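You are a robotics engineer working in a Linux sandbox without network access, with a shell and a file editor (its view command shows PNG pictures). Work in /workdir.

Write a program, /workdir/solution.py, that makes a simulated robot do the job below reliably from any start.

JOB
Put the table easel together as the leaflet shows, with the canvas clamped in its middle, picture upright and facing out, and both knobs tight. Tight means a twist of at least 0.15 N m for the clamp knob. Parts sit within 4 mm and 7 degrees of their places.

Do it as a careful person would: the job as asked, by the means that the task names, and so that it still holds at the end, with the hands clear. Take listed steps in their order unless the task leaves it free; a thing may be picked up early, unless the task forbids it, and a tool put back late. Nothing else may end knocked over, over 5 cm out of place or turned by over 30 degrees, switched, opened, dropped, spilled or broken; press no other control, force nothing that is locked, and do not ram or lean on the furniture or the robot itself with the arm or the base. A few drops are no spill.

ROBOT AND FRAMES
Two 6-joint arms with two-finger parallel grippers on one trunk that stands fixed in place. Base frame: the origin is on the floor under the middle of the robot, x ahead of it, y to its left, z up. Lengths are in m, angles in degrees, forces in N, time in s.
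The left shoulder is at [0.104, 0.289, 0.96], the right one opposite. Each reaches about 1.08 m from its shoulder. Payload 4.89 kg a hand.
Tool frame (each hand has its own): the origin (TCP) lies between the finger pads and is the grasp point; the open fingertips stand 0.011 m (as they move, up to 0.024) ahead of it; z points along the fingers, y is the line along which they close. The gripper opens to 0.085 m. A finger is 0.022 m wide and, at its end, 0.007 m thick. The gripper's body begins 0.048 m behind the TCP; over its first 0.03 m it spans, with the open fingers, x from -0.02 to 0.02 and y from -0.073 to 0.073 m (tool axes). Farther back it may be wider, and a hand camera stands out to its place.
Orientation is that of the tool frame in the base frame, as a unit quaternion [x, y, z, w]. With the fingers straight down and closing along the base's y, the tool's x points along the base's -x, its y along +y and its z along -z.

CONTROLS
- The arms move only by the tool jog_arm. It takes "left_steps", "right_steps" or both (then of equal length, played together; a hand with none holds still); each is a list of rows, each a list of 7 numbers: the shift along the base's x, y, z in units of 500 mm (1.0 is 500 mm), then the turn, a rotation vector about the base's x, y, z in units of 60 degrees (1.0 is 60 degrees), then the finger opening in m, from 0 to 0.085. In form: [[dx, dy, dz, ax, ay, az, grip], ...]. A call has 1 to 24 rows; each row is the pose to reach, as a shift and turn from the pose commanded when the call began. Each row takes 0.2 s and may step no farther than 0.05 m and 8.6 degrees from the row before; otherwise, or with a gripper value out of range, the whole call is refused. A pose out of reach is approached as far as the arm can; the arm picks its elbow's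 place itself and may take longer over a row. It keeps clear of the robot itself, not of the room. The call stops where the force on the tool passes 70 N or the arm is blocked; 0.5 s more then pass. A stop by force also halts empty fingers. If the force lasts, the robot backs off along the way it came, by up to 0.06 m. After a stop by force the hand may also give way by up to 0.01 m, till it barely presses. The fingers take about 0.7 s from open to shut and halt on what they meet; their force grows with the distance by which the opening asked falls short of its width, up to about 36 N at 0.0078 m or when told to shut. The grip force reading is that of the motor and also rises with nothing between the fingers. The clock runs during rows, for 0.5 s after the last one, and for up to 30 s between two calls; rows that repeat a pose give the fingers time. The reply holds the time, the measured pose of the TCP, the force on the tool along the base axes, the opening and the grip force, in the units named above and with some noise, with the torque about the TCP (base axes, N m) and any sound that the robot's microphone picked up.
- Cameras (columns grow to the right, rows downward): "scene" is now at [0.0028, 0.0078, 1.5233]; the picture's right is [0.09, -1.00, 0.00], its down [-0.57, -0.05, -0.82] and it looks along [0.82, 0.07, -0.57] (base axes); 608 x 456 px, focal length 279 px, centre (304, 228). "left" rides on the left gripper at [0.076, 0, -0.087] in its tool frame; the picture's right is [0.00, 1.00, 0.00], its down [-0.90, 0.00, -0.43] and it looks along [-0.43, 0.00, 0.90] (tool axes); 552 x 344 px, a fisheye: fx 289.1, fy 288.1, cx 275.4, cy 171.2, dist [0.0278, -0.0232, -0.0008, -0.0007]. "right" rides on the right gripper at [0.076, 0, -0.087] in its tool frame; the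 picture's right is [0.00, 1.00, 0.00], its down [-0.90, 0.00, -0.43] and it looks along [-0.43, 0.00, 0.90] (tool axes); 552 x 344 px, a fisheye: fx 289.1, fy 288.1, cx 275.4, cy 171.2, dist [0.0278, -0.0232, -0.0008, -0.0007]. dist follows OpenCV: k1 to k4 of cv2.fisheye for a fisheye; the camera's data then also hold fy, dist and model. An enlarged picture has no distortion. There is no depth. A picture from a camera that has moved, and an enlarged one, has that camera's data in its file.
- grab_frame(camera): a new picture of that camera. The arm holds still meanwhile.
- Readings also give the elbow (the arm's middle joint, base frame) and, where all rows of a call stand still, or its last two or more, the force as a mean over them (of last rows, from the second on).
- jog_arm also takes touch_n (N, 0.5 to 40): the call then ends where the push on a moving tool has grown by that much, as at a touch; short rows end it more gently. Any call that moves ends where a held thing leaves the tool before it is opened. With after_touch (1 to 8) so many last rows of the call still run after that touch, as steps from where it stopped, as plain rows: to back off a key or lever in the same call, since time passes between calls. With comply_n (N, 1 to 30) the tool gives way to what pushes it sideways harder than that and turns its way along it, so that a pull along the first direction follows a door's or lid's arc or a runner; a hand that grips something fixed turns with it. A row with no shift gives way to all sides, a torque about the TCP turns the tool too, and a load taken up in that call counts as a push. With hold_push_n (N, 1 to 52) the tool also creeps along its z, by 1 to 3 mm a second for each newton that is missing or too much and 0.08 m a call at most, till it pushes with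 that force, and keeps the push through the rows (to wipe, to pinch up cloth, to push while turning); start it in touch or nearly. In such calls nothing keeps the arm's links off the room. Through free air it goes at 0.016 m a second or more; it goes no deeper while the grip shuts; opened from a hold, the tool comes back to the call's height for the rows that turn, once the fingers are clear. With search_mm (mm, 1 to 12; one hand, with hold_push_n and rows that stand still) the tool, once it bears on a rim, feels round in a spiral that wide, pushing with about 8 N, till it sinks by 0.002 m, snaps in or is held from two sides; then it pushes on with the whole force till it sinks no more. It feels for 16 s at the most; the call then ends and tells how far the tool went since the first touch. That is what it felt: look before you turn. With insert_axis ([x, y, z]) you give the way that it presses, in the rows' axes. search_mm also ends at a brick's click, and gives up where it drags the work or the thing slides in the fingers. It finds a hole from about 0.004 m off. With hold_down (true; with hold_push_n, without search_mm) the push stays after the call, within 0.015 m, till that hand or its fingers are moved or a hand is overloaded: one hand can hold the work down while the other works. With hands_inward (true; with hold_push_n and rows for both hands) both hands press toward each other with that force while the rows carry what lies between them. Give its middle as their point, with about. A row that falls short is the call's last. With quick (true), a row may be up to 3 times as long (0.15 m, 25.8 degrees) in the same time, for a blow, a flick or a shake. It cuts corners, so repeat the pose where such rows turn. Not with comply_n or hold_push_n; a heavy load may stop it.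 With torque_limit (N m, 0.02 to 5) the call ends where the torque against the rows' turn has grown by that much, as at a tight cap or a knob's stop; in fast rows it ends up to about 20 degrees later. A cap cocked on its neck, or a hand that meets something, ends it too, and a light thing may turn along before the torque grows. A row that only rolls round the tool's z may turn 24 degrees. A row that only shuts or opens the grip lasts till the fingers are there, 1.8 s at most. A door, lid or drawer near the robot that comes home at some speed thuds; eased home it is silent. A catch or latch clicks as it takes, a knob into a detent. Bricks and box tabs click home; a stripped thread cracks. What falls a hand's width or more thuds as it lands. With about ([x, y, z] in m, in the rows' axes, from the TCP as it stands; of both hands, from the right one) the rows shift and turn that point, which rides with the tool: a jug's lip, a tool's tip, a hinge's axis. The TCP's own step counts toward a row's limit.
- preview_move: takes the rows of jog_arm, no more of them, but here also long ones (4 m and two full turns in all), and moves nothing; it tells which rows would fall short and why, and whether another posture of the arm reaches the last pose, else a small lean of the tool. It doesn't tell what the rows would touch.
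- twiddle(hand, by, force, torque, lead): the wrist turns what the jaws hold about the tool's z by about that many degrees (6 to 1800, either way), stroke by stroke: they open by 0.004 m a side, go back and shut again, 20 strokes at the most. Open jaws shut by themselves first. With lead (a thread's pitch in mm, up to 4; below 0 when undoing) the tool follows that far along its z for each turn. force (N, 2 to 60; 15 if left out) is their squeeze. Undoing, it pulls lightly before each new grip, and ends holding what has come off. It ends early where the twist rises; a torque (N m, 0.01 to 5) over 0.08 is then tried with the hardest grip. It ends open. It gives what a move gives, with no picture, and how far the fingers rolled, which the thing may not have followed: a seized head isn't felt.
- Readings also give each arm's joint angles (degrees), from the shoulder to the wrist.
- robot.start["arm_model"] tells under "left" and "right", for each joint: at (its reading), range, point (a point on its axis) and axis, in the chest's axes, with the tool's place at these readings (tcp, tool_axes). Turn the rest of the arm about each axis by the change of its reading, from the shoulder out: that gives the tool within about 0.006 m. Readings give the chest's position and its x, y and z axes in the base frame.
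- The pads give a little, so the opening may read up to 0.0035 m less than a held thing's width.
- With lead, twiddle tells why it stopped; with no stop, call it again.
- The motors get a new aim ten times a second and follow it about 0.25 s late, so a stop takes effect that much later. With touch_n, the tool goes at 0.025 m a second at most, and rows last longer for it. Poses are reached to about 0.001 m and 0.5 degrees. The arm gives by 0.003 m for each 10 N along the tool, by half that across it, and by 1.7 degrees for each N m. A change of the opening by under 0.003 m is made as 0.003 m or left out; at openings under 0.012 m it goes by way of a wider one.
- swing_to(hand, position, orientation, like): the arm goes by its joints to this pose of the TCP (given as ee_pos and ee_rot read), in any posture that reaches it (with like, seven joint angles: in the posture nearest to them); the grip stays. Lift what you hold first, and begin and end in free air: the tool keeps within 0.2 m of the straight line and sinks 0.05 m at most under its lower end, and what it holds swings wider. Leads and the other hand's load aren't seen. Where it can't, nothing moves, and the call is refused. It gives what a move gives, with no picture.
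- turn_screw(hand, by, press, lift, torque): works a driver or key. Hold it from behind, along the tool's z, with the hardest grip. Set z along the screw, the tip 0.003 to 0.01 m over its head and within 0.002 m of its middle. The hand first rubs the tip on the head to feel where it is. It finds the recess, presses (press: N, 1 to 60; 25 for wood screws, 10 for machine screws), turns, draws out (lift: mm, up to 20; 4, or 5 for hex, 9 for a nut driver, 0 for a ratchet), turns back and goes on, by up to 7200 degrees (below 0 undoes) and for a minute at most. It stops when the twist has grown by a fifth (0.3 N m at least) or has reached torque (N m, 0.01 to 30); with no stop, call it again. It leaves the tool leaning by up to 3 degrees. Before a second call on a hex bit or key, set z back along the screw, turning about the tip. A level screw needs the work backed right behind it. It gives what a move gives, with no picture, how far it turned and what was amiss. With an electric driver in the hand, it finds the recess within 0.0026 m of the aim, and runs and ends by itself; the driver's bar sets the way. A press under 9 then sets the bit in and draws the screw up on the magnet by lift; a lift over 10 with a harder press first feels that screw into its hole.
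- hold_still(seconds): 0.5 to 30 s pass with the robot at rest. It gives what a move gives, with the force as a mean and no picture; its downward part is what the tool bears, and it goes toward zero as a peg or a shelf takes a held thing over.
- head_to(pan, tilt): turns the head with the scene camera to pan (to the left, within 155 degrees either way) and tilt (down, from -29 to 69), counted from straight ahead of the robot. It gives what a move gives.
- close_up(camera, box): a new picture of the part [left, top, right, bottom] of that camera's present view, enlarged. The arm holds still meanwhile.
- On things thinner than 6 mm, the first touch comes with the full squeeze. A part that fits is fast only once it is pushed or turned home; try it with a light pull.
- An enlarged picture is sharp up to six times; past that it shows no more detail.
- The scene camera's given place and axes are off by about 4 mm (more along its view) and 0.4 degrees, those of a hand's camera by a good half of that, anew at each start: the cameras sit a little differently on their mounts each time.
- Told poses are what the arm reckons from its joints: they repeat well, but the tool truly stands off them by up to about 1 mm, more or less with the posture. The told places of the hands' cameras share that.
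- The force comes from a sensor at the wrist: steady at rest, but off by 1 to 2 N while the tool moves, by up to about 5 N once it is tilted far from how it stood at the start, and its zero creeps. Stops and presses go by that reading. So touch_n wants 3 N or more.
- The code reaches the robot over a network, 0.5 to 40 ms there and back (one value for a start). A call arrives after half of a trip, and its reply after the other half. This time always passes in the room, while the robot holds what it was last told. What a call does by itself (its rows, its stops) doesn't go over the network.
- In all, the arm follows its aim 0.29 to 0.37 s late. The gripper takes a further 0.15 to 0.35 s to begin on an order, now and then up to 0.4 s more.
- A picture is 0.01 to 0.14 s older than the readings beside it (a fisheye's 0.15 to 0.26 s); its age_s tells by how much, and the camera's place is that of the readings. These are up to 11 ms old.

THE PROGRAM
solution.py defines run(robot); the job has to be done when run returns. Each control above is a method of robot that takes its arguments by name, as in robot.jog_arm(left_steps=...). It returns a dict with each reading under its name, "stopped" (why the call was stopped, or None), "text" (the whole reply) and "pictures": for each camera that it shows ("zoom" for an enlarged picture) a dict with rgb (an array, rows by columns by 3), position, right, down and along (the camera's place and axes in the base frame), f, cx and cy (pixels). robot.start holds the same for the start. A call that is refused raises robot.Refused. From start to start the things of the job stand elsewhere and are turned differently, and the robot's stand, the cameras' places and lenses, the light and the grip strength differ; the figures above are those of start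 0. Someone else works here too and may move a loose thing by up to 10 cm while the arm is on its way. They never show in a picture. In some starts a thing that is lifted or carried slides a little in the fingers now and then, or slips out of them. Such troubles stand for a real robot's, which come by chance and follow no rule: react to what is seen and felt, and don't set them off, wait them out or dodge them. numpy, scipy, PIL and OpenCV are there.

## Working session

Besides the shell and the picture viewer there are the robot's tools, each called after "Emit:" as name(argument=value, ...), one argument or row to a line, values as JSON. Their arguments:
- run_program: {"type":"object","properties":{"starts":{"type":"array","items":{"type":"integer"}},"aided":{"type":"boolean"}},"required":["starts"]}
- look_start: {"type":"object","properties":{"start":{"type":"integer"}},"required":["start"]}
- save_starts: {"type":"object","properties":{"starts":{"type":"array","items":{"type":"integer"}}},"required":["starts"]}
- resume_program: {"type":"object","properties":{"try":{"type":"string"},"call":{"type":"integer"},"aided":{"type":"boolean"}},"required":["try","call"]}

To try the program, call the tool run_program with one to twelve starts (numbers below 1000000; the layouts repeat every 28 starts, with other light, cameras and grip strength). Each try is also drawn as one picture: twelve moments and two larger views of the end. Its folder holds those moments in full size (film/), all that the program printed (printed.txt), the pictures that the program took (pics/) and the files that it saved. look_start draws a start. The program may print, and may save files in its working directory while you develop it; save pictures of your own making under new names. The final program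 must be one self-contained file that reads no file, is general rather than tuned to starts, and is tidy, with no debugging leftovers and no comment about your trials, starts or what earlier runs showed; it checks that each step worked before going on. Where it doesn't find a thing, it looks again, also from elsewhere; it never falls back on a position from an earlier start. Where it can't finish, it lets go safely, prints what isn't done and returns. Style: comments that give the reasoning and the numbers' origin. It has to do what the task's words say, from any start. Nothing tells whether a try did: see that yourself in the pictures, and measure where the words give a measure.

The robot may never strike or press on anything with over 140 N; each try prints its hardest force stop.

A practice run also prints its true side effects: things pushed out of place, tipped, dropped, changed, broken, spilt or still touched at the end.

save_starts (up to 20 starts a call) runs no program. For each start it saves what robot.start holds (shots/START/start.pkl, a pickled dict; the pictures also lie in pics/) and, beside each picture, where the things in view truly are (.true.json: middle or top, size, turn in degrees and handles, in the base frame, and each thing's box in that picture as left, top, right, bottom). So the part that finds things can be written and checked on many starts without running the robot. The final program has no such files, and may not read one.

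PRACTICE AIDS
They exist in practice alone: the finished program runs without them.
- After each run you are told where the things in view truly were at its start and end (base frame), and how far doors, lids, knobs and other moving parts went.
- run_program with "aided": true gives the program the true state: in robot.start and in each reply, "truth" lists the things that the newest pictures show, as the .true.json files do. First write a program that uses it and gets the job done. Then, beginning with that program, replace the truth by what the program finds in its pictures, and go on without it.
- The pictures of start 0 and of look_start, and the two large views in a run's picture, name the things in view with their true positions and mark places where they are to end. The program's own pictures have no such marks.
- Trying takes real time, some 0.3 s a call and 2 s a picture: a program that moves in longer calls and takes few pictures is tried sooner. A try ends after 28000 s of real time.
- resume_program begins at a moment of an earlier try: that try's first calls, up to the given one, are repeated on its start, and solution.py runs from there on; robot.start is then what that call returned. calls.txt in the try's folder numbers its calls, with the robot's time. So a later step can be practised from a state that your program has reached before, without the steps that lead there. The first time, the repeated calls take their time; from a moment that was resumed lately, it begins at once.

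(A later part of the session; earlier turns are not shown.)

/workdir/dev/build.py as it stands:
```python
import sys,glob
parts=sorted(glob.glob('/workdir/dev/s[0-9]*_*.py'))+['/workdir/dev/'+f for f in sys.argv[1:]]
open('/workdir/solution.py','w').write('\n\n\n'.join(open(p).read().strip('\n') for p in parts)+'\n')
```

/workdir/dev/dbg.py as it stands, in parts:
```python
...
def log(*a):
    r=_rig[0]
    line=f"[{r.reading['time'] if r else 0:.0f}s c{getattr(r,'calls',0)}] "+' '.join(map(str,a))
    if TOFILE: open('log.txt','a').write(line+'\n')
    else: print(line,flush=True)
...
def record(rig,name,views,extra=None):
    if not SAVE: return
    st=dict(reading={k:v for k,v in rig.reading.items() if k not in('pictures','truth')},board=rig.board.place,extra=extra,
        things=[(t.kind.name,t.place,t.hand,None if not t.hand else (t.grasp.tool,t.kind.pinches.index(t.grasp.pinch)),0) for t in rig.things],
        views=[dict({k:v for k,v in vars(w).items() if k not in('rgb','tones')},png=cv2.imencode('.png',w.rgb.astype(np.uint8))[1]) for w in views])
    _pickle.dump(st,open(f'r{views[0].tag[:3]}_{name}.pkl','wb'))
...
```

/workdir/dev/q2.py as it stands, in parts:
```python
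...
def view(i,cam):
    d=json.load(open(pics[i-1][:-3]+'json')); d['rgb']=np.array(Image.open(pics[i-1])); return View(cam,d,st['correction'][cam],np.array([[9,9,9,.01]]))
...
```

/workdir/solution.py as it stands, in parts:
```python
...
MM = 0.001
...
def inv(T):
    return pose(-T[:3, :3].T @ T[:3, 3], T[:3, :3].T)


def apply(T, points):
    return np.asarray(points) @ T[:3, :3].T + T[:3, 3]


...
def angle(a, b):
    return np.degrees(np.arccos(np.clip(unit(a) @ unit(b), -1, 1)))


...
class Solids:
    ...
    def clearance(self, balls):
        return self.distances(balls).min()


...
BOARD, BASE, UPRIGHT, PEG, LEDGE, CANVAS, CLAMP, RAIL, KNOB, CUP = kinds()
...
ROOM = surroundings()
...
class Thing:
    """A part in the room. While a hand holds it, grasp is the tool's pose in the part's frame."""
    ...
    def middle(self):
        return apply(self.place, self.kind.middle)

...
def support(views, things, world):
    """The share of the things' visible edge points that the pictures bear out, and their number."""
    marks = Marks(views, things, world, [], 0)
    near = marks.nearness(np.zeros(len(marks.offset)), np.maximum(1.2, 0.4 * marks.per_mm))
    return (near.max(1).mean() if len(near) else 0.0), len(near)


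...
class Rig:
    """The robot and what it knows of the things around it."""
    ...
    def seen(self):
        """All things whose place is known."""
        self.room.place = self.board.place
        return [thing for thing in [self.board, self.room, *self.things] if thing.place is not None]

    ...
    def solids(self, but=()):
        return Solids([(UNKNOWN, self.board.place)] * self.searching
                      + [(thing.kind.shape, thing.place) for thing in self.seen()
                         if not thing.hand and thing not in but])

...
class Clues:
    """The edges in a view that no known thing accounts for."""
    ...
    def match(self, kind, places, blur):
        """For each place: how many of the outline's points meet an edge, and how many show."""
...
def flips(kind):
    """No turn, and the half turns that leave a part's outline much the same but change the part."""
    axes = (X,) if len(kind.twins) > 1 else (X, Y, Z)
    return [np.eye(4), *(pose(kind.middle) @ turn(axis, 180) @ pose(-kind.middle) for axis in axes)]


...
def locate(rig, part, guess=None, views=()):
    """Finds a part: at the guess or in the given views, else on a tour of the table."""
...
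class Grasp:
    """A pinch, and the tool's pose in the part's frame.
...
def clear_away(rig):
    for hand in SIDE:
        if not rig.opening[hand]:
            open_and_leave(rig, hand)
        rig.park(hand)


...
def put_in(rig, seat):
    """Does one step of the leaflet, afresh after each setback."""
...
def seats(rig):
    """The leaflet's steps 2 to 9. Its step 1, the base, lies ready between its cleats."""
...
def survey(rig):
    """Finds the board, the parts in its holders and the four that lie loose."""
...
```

View /workdir/pics/m.png

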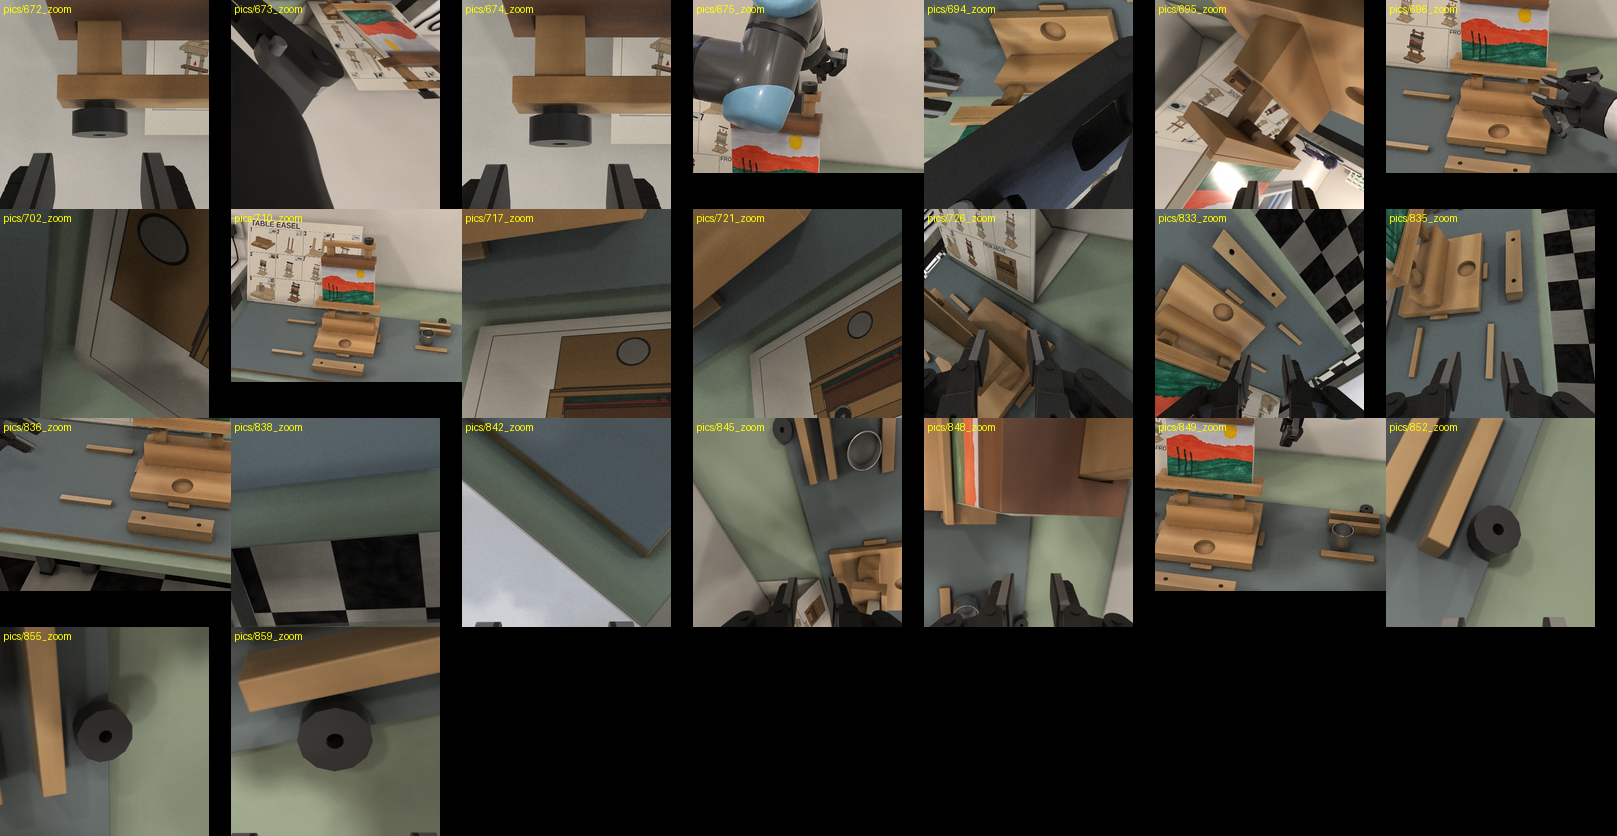

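```bash
cd /workdir/dev; cat > t13.py <<'E'
_confirm=confirm; _lr=look_round; _last=[None]
def look_round(*a):
    _last[0]=_lr(*a); return _last[0]
def confirm(rig,part,guess,expected):
    r=_confirm(rig,part,guess,expected); views=_last[0]
    if r:
        sh,n=support(views,[part],rig.seen()); world=[t for t in rig.seen() if t is not part]
        met,shown=np.sum([Clues(v,world).match(part.kind,part.place[None],MM) for v in views],axis=0)[:,0]
        log('CONFIRM',part.kind.name,'ghost' if getattr(part,'ghost',0) else 'real',round(sh,2),n,'met',round(met,1),shown,apply(inv(rig.board.place),part.middle()).round(3)*1000,'room',round(1000*ROOM.solids.clearance(np.r_[apply(inv(rig.board.place),part.middle()),0][None]),1))
        record(rig,'ghost' if getattr(part,'ghost',0) else 'real',views,rig.things.index(part))
    else: log('no',part.kind.name,apply(inv(rig.board.place),apply(guess,part.kind.middle)).round(3)*1000)
    return r and not getattr(part,'ghost',0) or setattr(part,'place',None)
_im=is_mouth
def is_mouth(view,end,world):
    r=_im(view,end,world); log('is_mouth',r,round(angle(view.place[:3,3]-end[:3,3],end[:3,2])),view.tag); return r
def run(robot):
    rig=Rig(robot); survey(rig)
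    by=apply(inv(rig.board.place),rig.things[-3].middle()) if rig.things[-3].place is not None else np.ones(3)
    if robot.start['truth'] and MODE(rig)=='ghost':
        for kind in (KNOB,CUP,PEG):
            g=Thing(kind); g.ghost=1; rig.things.append(g)
            with contextlib.suppress(Setback): locate(rig,g)
            rig.things.remove(g)
    else:
        global find_mouth
        fm=find_mouth; n=[0]
        def find_mouth(rig,cup):
            fm(rig,cup); n[0]+=1
            if n[0]==1: cup.place=cup.rested=cup.place@flips(CUP)[1]; log('SABOTAGE')
        u=usable; globals()['usable']=lambda *a:{'left':[Grasp(CANVAS.pinches[0],np.eye(4))]}
        seat=list(seats(rig))[-1]; globals()['usable']=u
        _print=print; globals()['print']=log
        put_in(rig,seat); clear_away(rig)
def MODE(rig): return 'ghost' if rig.board.place[1,3]>0.125 else 'cup'
E
python3 build.py dbg.py t3.py t13.py; python3 -c "import ast;ast.parse(open('/workdir/solution.py').read())"
```

```text
(no output)
```

Emit:
run_program(
  starts=[1010,3,12,16,9,18,20],
  aided=true,
)

```text
start 1010: the program ran to its end; ended at 1684 s after 580 calls; force stops 0; side effects: none; picture: runs/037_start1010/film.png
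truly, at the start (base frame, m): easel upright middle [0.785, 0.406, 0.757], turned -90.0 degrees; ledge peg middle [0.665, 0.251, 0.768], turned -90.0 degrees; easel upright middle [0.785, 0.346, 0.757], turned -90.0 degrees; ledge peg middle [0.665, 0.151, 0.768], turned -90.0 degrees; easel ledge middle [0.755, 0.477, 0.753], turned 0.0 degrees; painted canvas middle [0.895, -0.079, 0.807], turned -90.0 degrees; canvas clamp middle [0.769, -0.083, 0.75], turned -90.0 degrees; easel top rail middle [0.755, 0.566, 0.748], turned 0.0 degrees; rinsing cup middle [0.835, -0.055, 0.763], turned -163.0 degrees; clamp knob middle [0.695, 0.051, 0.75], turned 75.0 degrees; manikin hand middle [0.755, -0.284, 0.764], turned -90.0 degrees; manikin waist middle [0.673, -0.379, 0.751], turned -90.0 degrees; manikin forearm middle [0.755, -0.349, 0.77], turned -90.0 degrees; manikin hips middle [0.855, -0.274, 0.777], turned -90.0 degrees; easel parts board middle [0.785, 0.201, 0.75], turned -90.0 degrees; manikin upper arm middle [0.755, -0.414, 0.776], turned -90.0 degrees
truly, at the end (base frame, m): easel upright middle [0.785, 0.406, 0.757], turned -90.0 degrees; ledge peg middle [0.665, 0.251, 0.768], turned -90.0 degrees; easel upright middle [0.785, 0.346, 0.757], turned -90.0 degrees; ledge peg middle [0.665, 0.151, 0.768], turned -90.0 degrees; easel ledge middle [0.755, 0.477, 0.753], turned 0.0 degrees; painted canvas middle [0.895, -0.079, 0.807], turned -90.0 degrees; canvas clamp middle [0.769, -0.083, 0.75], turned -90.0 degrees; easel top rail middle [0.755, 0.566, 0.748], turned 0.0 degrees; rinsing cup middle [0.835, -0.055, 0.763], turned -163.0 degrees; clamp knob middle [0.695, 0.051, 0.75], turned 75.0 degrees; easel leaflet middle [1.056, 0.412, 0.863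], turned -90.0 degrees; hair dryer plug middle [1.148, 0.72, 0.93], turned -90.0 degrees; hair dryer cord middle [0.975, 0.834, 0.807]; easel base middle [0.822, 0.201, 0.776], turned -90.0 degrees; easel parts board middle [0.785, 0.201, 0.75], turned -90.0 degrees; manikin waist middle [0.673, -0.379, 0.751], turned -90.0 degrees
truly, parts that move: dryer switch slides from 0 (shut) to 13 (open) mm: 0 at the start, 0 to 0 on the way, 0 at the end

start 3: the program crashed; ended at 218 s after 74 calls; force stops 0; side effects: none; picture: runs/037_start3/film.png
truly, at the start (base frame, m): easel upright middle [0.835, 0.356, 0.757], turned -90.0 degrees; ledge peg middle [0.715, 0.201, 0.768], turned -90.0 degrees; easel upright middle [0.835, 0.296, 0.757], turned -90.0 degrees; ledge peg middle [0.715, 0.101, 0.768], turned -90.0 degrees; easel ledge middle [0.805, 0.427, 0.753], turned 0.0 degrees; painted canvas middle [0.945, -0.129, 0.807], turned -90.0 degrees; canvas clamp middle [0.755, -0.19, 0.75], turned -178.0 degrees; easel top rail middle [0.805, 0.516, 0.748], turned 0.0 degrees; rinsing cup middle [0.696, -0.083, 0.763], turned -81.0 degrees; clamp knob middle [0.782, -0.129, 0.75], turned 76.0 degrees; manikin hand middle [0.805, -0.334, 0.764], turned -90.0 degrees; manikin waist middle [0.723, -0.429, 0.751], turned -90.0 degrees; easel parts board middle [0.835, 0.151, 0.75], turned -90.0 degrees; manikin forearm middle [0.805, -0.399, 0.77], turned -90.0 degrees; easel base middle [0.872, 0.151, 0.776], turned -90.0 degrees
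truly, at the end (base frame, m): easel upright middle [0.835, 0.356, 0.757], turned -90.0 degrees; ledge peg middle [0.715, 0.201, 0.768], turned -90.0 degrees; easel upright middle [0.835, 0.296, 0.757], turned -90.0 degrees; ledge peg middle [0.715, 0.101, 0.768], turned -90.0 degrees; easel ledge middle [0.805, 0.427, 0.753], turned 0.0 degrees; painted canvas middle [0.945, -0.129, 0.807], turned -90.0 degrees; canvas clamp middle [0.755, -0.19, 0.75], turned -178.0 degrees; easel top rail middle [0.805, 0.516, 0.748], turned 0.0 degrees; rinsing cup middle [0.696, -0.083, 0.763], turned -81.0 degrees; clamp knob middle [0.782, -0.129, 0.75], turned 76.0 degrees; manikin waist middle [0.723, -0.429, 0.751], turned -90.0 degrees
Traceback (most recent call last):
  File "solution.py", line 2686, in run
    with contextlib.suppress(Setback): locate(rig,g)
                                       ~~~~~~^^^^^^^
  File "solution.py", line 1453, in locate
    if guess is not None and confirm(rig, part, guess, False):
                             ~~~~~~~^^^^^^^^^^^^^^^^^^^^^^^^^
  File "solution.py", line 2669, in confirm
    r=_confirm(rig,part,guess,expected); views=_last[0]
  File "solution.py", line 1418, in confirm
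    share = best_fit(views, part, rig.seen(), [guess], mm)
  File "solution.py", line 1360, in best_fit
    fit(views, [part], world, [Doubt([part], mm, min(8, np.degrees(mm * MM / reach)))])
    ~~~^^^^^^^^^^^^^^^^^^^^^^^^^^^^^^^^^^^^^^^^^^^^^^^^^^^^^^^^^^^^^^^^^^^^^^^^^^^^^^^^
  File "solution.py", line 2621, in fit
    if SAVE and hasattr(views[0],'tag') and not hasattr(views[0],'recorded'):
                        ~~~~~^^^
IndexError: list index out of range

start 12: the program ran to its end; ended at 1620 s after 577 calls; force stops 0; side effects: none; picture: runs/037_start12/film.png
truly, at the start (base frame, m): easel upright middle [0.885, 0.356, 0.757], turned -90.0 degrees; ledge peg middle [0.765, 0.201, 0.768], turned -90.0 degrees; easel upright middle [0.885, 0.296, 0.757], turned -90.0 degrees; ledge peg middle [0.765, 0.101, 0.768], turned -90.0 degrees; easel ledge middle [0.855, 0.427, 0.753], turned 0.0 degrees; painted canvas middle [0.995, -0.129, 0.807], turned -90.0 degrees; canvas clamp middle [0.796, -0.103, 0.75], turned -176.0 degrees; easel top rail middle [0.855, 0.516, 0.748], turned 0.0 degrees; rinsing cup middle [0.787, -0.227, 0.763], turned -116.0 degrees; clamp knob middle [0.897, -0.187, 0.75], turned -5.0 degrees; clamp knob middle [0.949, -0.12, 0.75], turned -138.0 degrees; manikin hand middle [0.855, -0.334, 0.764], turned -90.0 degrees; manikin waist middle [0.773, -0.429, 0.751], turned -90.0 degrees; manikin forearm middle [0.855, -0.399, 0.77], turned -90.0 degrees
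truly, at the end (base frame, m): easel upright middle [0.885, 0.356, 0.757], turned -90.0 degrees; ledge peg middle [0.765, 0.201, 0.768], turned -90.0 degrees; easel upright middle [0.885, 0.296, 0.757], turned -90.0 degrees; ledge peg middle [0.765, 0.101, 0.768], turned -90.0 degrees; easel ledge middle [0.855, 0.427, 0.753], turned 0.0 degrees; painted canvas middle [0.995, -0.129, 0.807], turned -90.0 degrees; canvas clamp middle [0.796, -0.103, 0.75], turned -176.0 degrees; easel top rail middle [0.855, 0.516, 0.748], turned 0.0 degrees; rinsing cup middle [0.787, -0.227, 0.763], turned -116.0 degrees; clamp knob middle [0.897, -0.187, 0.75], turned -5.0 degrees; clamp knob middle [0.949, -0.12, 0.75], turned -138.0 degrees; easel leaflet middle [1.152, 0.371, 0.863], turned -90.0 degrees; hair dryer cord middle [1.075, 0.784, 0.807]; hair dryer plug middle [1.248, 0.669, 0.93], turned -90.0 degrees; easel base middle [0.922, 0.151, 0.776], turned -90.0 degrees; easel parts board middle [0.885, 0.151, 0.75], turned -90.0 degrees

start 16: the program ran to its end; ended at 1789 s after 611 calls; force stops 0; side effects: none; picture: runs/037_start16/film.png
truly, at the start (base frame, m): easel upright middle [0.835, 0.406, 0.757], turned -90.0 degrees; ledge peg middle [0.715, 0.251, 0.768], turned -90.0 degrees; easel upright middle [0.835, 0.346, 0.757], turned -90.0 degrees; ledge peg middle [0.715, 0.151, 0.768], turned -90.0 degrees; easel ledge middle [0.805, 0.477, 0.753], turned 0.0 degrees; painted canvas middle [0.945, -0.079, 0.807], turned -90.0 degrees; canvas clamp middle [0.775, -0.028, 0.75], turned -94.0 degrees; easel top rail middle [0.805, 0.566, 0.748], turned 0.0 degrees; rinsing cup middle [0.693, -0.094, 0.763], turned 16.0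 degrees; clamp knob middle [0.951, 0.051, 0.75], turned 34.0 degrees; clamp knob middle [0.823, -0.188, 0.75], turned -102.0 degrees; easel parts board middle [0.835, 0.201, 0.75], turned -90.0 degrees; easel base middle [0.872, 0.201, 0.776], turned -90.0 degrees; manikin hand middle [0.805, -0.284, 0.764], turned -90.0 degrees
truly, at the end (base frame, m): easel upright middle [0.835, 0.406, 0.757], turned -90.0 degrees; ledge peg middle [0.715, 0.251, 0.768], turned -90.0 degrees; easel upright middle [0.835, 0.346, 0.757], turned -90.0 degrees; ledge peg middle [0.715, 0.151, 0.768], turned -90.0 degrees; easel ledge middle [0.805, 0.477, 0.753], turned 0.0 degrees; painted canvas middle [0.945, -0.079, 0.807], turned -90.0 degrees; canvas clamp middle [0.775, -0.028, 0.75], turned -94.0 degrees; easel top rail middle [0.805, 0.566, 0.748], turned 0.0 degrees; rinsing cup middle [0.693, -0.094, 0.763], turned 16.0 degrees; clamp knob middle [0.951, 0.051, 0.75], turned 34.0 degrees; clamp knob middle [0.823, -0.188, 0.75], turned -102.0 degrees; easel leaflet middle [1.105, 0.413, 0.863], turned -90.0 degrees; hair dryer plug middle [1.198, 0.72, 0.93], turned -90.0 degrees; hair dryer cord middle [1.025, 0.834, 0.807]; easel base middle [0.872, 0.201, 0.776], turned -90.0 degrees; easel parts board middle [0.835, 0.201, 0.75], turned -90.0 degrees
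truly, parts that move: dryer switch slides from 0 (shut) to 13 (open) mm: 0 at the start, 0 to 0 on the way, 0 at the end

start 9: the program ran to its end; ended at 375 s after 143 calls; force stops 0; side effects: none; picture: runs/037_start9/film.png
truly, at the start (base frame, m): easel upright middle [0.785, 0.306, 0.757], turned -90.0 degrees; ledge peg middle [0.665, 0.151, 0.768], turned -90.0 degrees; easel upright middle [0.785, 0.246, 0.757], turned -90.0 degrees; ledge peg middle [0.665, 0.051, 0.768], turned -90.0 degrees; easel ledge middle [0.755, 0.377, 0.753], turned 0.0 degrees; painted canvas middle [0.895, -0.179, 0.807], turned -90.0 degrees; canvas clamp middle [0.808, -0.141, 0.753], turned 104.0 degrees; easel top rail middle [0.755, 0.466, 0.748], turned 0.0 degrees; rinsing cup middle [0.784, -0.273, 0.763], turned 111.0 degrees; clamp knob middle [0.719, -0.057, 0.75], turned 7.0 degrees; clamp knob middle [0.722, -0.291, 0.75], turned 156.0 degrees; easel base middle [0.822, 0.101, 0.776], turned -90.0 degrees; easel parts board middle [0.785, 0.101, 0.75], turned -90.0 degrees; manikin hand middle [0.755, -0.384, 0.764], turned -90.0 degrees; manikin forearm middle [0.755, -0.449, 0.77], turned -90.0 degrees; manikin waist middle [0.673, -0.479, 0.751], turned -90.0 degrees
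truly, at the end (base frame, m): easel upright middle [0.785, 0.306, 0.757], turned -90.0 degrees; ledge peg middle [0.665, 0.151, 0.768], turned -90.0 degrees; easel upright middle [0.785, 0.246, 0.757], turned -90.0 degrees; ledge peg middle [0.665, 0.051, 0.768], turned -90.0 degrees; easel ledge middle [0.755, 0.377, 0.753], turned 0.0 degrees; painted canvas middle [0.895, -0.179, 0.807], turned -90.0 degrees; canvas clamp middle [0.808, -0.141, 0.753], turned 104.0 degrees; easel top rail middle [0.755, 0.466, 0.748], turned 0.0 degrees; rinsing cup middle [0.763, 0.101, 0.774], turned -87.0 degrees; clamp knob middle [0.719, -0.057, 0.75], turned 7.0 degrees; clamp knob middle [0.722, -0.291, 0.75], turned 156.0 degrees; manikin waist middle [0.673, -0.479, 0.751], turned -90.0 degrees; manikin upper arm middle [0.755, -0.514, 0.776], turned -90.0 degrees; manikin forearm middle [0.755, -0.449, 0.77], turned -90.0 degrees; manikin hand middle [0.755, -0.384, 0.764], turned -90.0 degrees

start 18: the program ran to its end; ended at 377 s after 147 calls; force stops 0; side effects: none; picture: runs/037_start18/film.png
truly, at the start (base frame, m): easel upright middle [0.885, 0.306, 0.757], turned -90.0 degrees; ledge peg middle [0.765, 0.151, 0.768], turned -90.0 degrees; easel upright middle [0.885, 0.246, 0.757], turned -90.0 degrees; ledge peg middle [0.765, 0.051, 0.768], turned -90.0 degrees; easel ledge middle [0.855, 0.377, 0.753], turned 0.0 degrees; painted canvas middle [0.995, -0.179, 0.807], turned -90.0 degrees; canvas clamp middle [0.85, -0.125, 0.75], turned -138.0 degrees; easel top rail middle [0.855, 0.466, 0.748], turned 0.0 degrees; rinsing cup middle [0.769, -0.291, 0.763], turned 63.0 degrees; clamp knob middle [0.96, -0.046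, 0.75], turned -110.0 degrees; clamp knob middle [0.823, -0.232, 0.75], turned -15.0 degrees; manikin hand middle [0.855, -0.384, 0.764], turned -90.0 degrees; manikin waist middle [0.773, -0.479, 0.751], turned -90.0 degrees; manikin forearm middle [0.855, -0.449, 0.77], turned -90.0 degrees
truly, at the end (base frame, m): easel upright middle [0.885, 0.306, 0.757], turned -90.0 degrees; ledge peg middle [0.765, 0.151, 0.768], turned -90.0 degrees; easel upright middle [0.885, 0.246, 0.757], turned -90.0 degrees; ledge peg middle [0.765, 0.051, 0.768], turned -90.0 degrees; easel ledge middle [0.855, 0.377, 0.753], turned 0.0 degrees; painted canvas middle [0.995, -0.179, 0.807], turned -90.0 degrees; canvas clamp middle [0.85, -0.125, 0.75], turned -138.0 degrees; easel top rail middle [0.855, 0.466, 0.748], turned 0.0 degrees; rinsing cup middle [0.863, 0.1, 0.774], turned 163.0 degrees; clamp knob middle [0.96, -0.046, 0.75], turned -110.0 degrees; clamp knob middle [0.823, -0.232, 0.75], turned -15.0 degrees; manikin waist middle [0.773, -0.479, 0.751], turned -90.0 degrees

start 20: the program ran to its end; ended at 378 s after 147 calls; force stops 0; side effects: none; picture: runs/037_start20/film.png
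truly, at the start (base frame, m): easel upright middle [0.835, 0.306, 0.757], turned -90.0 degrees; ledge peg middle [0.715, 0.151, 0.768], turned -90.0 degrees; easel upright middle [0.835, 0.246, 0.757], turned -90.0 degrees; ledge peg middle [0.715, 0.051, 0.768], turned -90.0 degrees; easel ledge middle [0.805, 0.377, 0.753], turned 0.0 degrees; painted canvas middle [0.945, -0.179, 0.807], turned -90.0 degrees; canvas clamp middle [0.836, -0.169, 0.753], turned -90.0 degrees; easel top rail middle [0.805, 0.466, 0.748], turned 0.0 degrees; rinsing cup middle [0.724, -0.077, 0.763], turned 25.0 degrees; clamp knob middle [0.752, -0.151, 0.75], turned -123.0 degrees; clamp knob middle [0.661, -0.268, 0.743], turned 88.0 degrees; easel parts board middle [0.835, 0.101, 0.75], turned -90.0 degrees; easel base middle [0.872, 0.101, 0.776], turned -90.0 degrees; manikin hand middle [0.805, -0.384, 0.764], turned -90.0 degrees; manikin waist middle [0.723, -0.479, 0.751], turned -90.0 degrees; manikin forearm middle [0.805, -0.449, 0.77], turned -90.0 degrees
truly, at the end (base frame, m): easel upright middle [0.835, 0.306, 0.757], turned -90.0 degrees; ledge peg middle [0.715, 0.151, 0.768], turned -90.0 degrees; easel upright middle [0.835, 0.246, 0.757], turned -90.0 degrees; ledge peg middle [0.715, 0.051, 0.768], turned -90.0 degrees; easel ledge middle [0.805, 0.377, 0.753], turned 0.0 degrees; painted canvas middle [0.945, -0.179, 0.807], turned -90.0 degrees; canvas clamp middle [0.836, -0.169, 0.753], turned -90.0 degrees; easel top rail middle [0.805, 0.466, 0.748], turned 0.0 degrees; rinsing cup middle [0.813, 0.101, 0.774], turned -135.0 degrees; clamp knob middle [0.752, -0.151, 0.75], turned -123.0 degrees; clamp knob middle [0.661, -0.268, 0.743], turned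 88.0 degrees; manikin waist middle [0.723, -0.479, 0.751], turned -90.0 degrees
```

```bash
cd /workdir; for s in 9 18 20; do echo == $s; grep -E "SABOTAGE|is_mouth|Setback|upside|mouth" runs/037_start$s/log.txt | head -20; tail -3 runs/037_start$s/printed.txt; done; grep CONFIRM runs/037_*/log.txt
```

```text
== 9
[150s c49] is_mouth True 11 022_right_c49
[150s c49] SABOTAGE
[254s c92] is_mouth False 10 032_left_c92
[254s c92] Setback: the cup is upside down.
[275s c101] is_mouth False 11 036_left_c101
[371s c142] is_mouth True 12 046_left_c142
== 18
[156s c51] is_mouth True 10 022_right_c51
[156s c51] SABOTAGE
[260s c95] is_mouth False 11 032_left_c95
[260s c95] Setback: the cup is upside down.
[280s c104] is_mouth False 12 036_left_c104
[370s c145] is_mouth True 12 046_left_c145
== 20
[149s c50] is_mouth True 10 022_right_c50
[149s c50] SABOTAGE
[256s c93] is_mouth False 11 032_left_c93
[256s c93] Setback: the cup is upside down.
[279s c103] is_mouth False 10 036_left_c103
[371s c145] is_mouth True 10 046_left_c145
runs/037_start1010/log.txt:[90s c34] CONFIRM clamp real 0.92 492 met 65.5 80.0 [ -16. -284.    9.] room 21.1
runs/037_start1010/log.txt:[111s c40] CONFIRM cup real 0.82 617 met 71.9 80.0 [  49. -256.   22.] room 34.1
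runs/037_start1010/log.txt:[128s c44] CONFIRM knob real 0.8 340 met 73.8 80.0 [ -91. -150.    9.] room 21.0
runs/037_start1010/log.txt:[190s c65] CONFIRM knob real 0.91 287 met 62.5 66.0 [ 153. -305.    8.] room 19.7
runs/037_start1010/log.txt:[595s c208] CONFIRM knob ghost 0.69 334 met 56.7 80.0 [  91. -298.   46.] room 58.3
runs/037_start12/log.txt:[92s c35] CONFIRM clamp real 0.88 505 met 70.3 80.0 [ -89. -254.    8.] room 20.3
runs/037_start12/log.txt:[111s c39] CONFIRM cup real 0.81 600 met 70.5 80.0 [ -99. -378.   22.] room 33.6
runs/037_start12/log.txt:[126s c44] CONFIRM knob real 0.89 355 met 72.7 80.0 [  11. -338.    9.] room 20.7
runs/037_start12/log.txt:[146s c51] CONFIRM knob real 0.83 357 met 74.9 80.0 [  64. -271.    9.] room 20.7
runs/037_start12/log.txt:[378s c138] CONFIRM knob ghost 0.89 158 met 47.4 64.0 [177. 246.   2.] room -3.9
runs/037_start12/log.txt:[648s c235] CONFIRM knob ghost 0.81 166 met 42.8 56.0 [177. 374.   1.] room -4.0
runs/037_start12/log.txt:[1126s c395] CONFIRM cup ghost 0.63 203 met 21.7 41.0 [191.  72.  13.] room -4.0
runs/037_start16/log.txt:[91s c35] CONFIRM clamp real 0.96 547 met 70.6 80.0 [ -59. -228.    9.] room 20.7
runs/037_start16/log.txt:[111s c39] CONFIRM cup real 0.79 525 met 73.9 80.0 [-141. -295.   21.] room 32.7
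runs/037_start16/log.txt:[138s c47] CONFIRM knob real 0.89 336 met 76.1 80.0 [ 116. -150.    9.] room 21.1
runs/037_start16/log.txt:[161s c55] CONFIRM knob real 0.89 360 met 75.8 80.0 [ -12. -389.    8.] room 19.7
runs/037_start16/log.txt:[364s c124] CONFIRM knob ghost 0.67 264 met 56.2 76.0 [168. 223.   3.] room 4.9
runs/037_start16/log.txt:[390s c133] CONFIRM knob ghost 0.91 81 met 33.7 46.0 [181.  87.  -0.] room -7.1
runs/037_start16/log.txt:[524s c185] CONFIRM knob ghost 0.64 332 met 54.9 80.0 [168. 101.   5.] room 6.3
runs/037_start16/log.txt:[584s c205] CONFIRM knob ghost 0.66 338 met 56.0 80.0 [  93. -303.   42.] room 53.8
runs/037_start16/log.txt:[1090s c373] CONFIRM cup ghost 0.63 496 met 26.4 76.0 [176.  61.  29.] room 10.0
runs/037_start18/log.txt:[89s c33] CONFIRM clamp real 0.9 465 met 60.4 80.0 [ -34. -225.    9.] room 21.0
runs/037_start18/log.txt:[108s c37] CONFIRM cup real 0.77 542 met 68.9 80.0 [-115. -392.   21.] room 32.8
runs/037_start18/log.txt:[130s c42] CONFIRM knob real 0.89 360 met 76.3 80.0 [  75. -146.    9.] room 21.1
runs/037_start18/log.txt:[150s c49] CONFIRM knob real 0.89 336 met 75.7 80.0 [ -61. -333.    8.] room 19.5
runs/037_start18/log.txt:[276s c102] CONFIRM cup real 0.77 265 met 47.3 55.0 [-21.  -0.  30.] room 42.0
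runs/037_start20/log.txt:[90s c34] CONFIRM clamp real 0.88 510 met 62.4 80.0 [   1. -270.   12.] room 23.9
runs/037_start20/log.txt:[108s c38] CONFIRM cup real 0.8 605 met 70.6 80.0 [-111. -178.   21.] room 33.4
runs/037_start20/log.txt:[124s c42] CONFIRM knob real 0.88 323 met 73.1 80.0 [ -83. -252.    8.] room 20.2
runs/037_start20/log.txt:[144s c48] CONFIRM knob real 0.84 310 met 71.1 80.0 [-174. -369.    2.] room 13.5
runs/037_start20/log.txt:[274s c101] CONFIRM cup real 0.8 287 met 51.5 56.0 [-23.   1.  30.] room 42.4
runs/037_start3/log.txt:[89s c35] CONFIRM clamp real 0.84 563 met 64.0 80.0 [ -81. -340.    9.] room 20.6
runs/037_start3/log.txt:[110s c39] CONFIRM cup real 0.82 550 met 70.6 80.0 [-139. -234.   22.] room 33.8
runs/037_start3/log.txt:[127s c44] CONFIRM knob real 0.89 333 met 73.0 80.0 [ -53. -280.    8.] room 20.3
runs/037_start3/log.txt:[188s c65] CONFIRM knob real 0.72 268 met 59.5 69.0 [ 171. -267.   -1.] room 11.1
runs/037_start9/log.txt:[89s c34] CONFIRM clamp real 0.87 527 met 61.9 80.0 [  24. -242.   12.] room 23.7
runs/037_start9/log.txt:[108s c38] CONFIRM cup real 0.78 512 met 65.2 80.0 [  -0. -374.   21.] room 32.5
runs/037_start9/log.txt:[124s c42] CONFIRM knob real 0.87 342 met 76.0 80.0 [ -65. -158.    8.] room 19.9
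runs/037_start9/log.txt:[144s c47] CONFIRM knob real 0.88 346 met 74.8 80.0 [ -63. -392.    8.] room 20.2
runs/037_start9/log.txt:[270s c99] CONFIRM cup real 0.64 276 met 46.9 56.0 [-22.  -1.  31.] room 42.6
```

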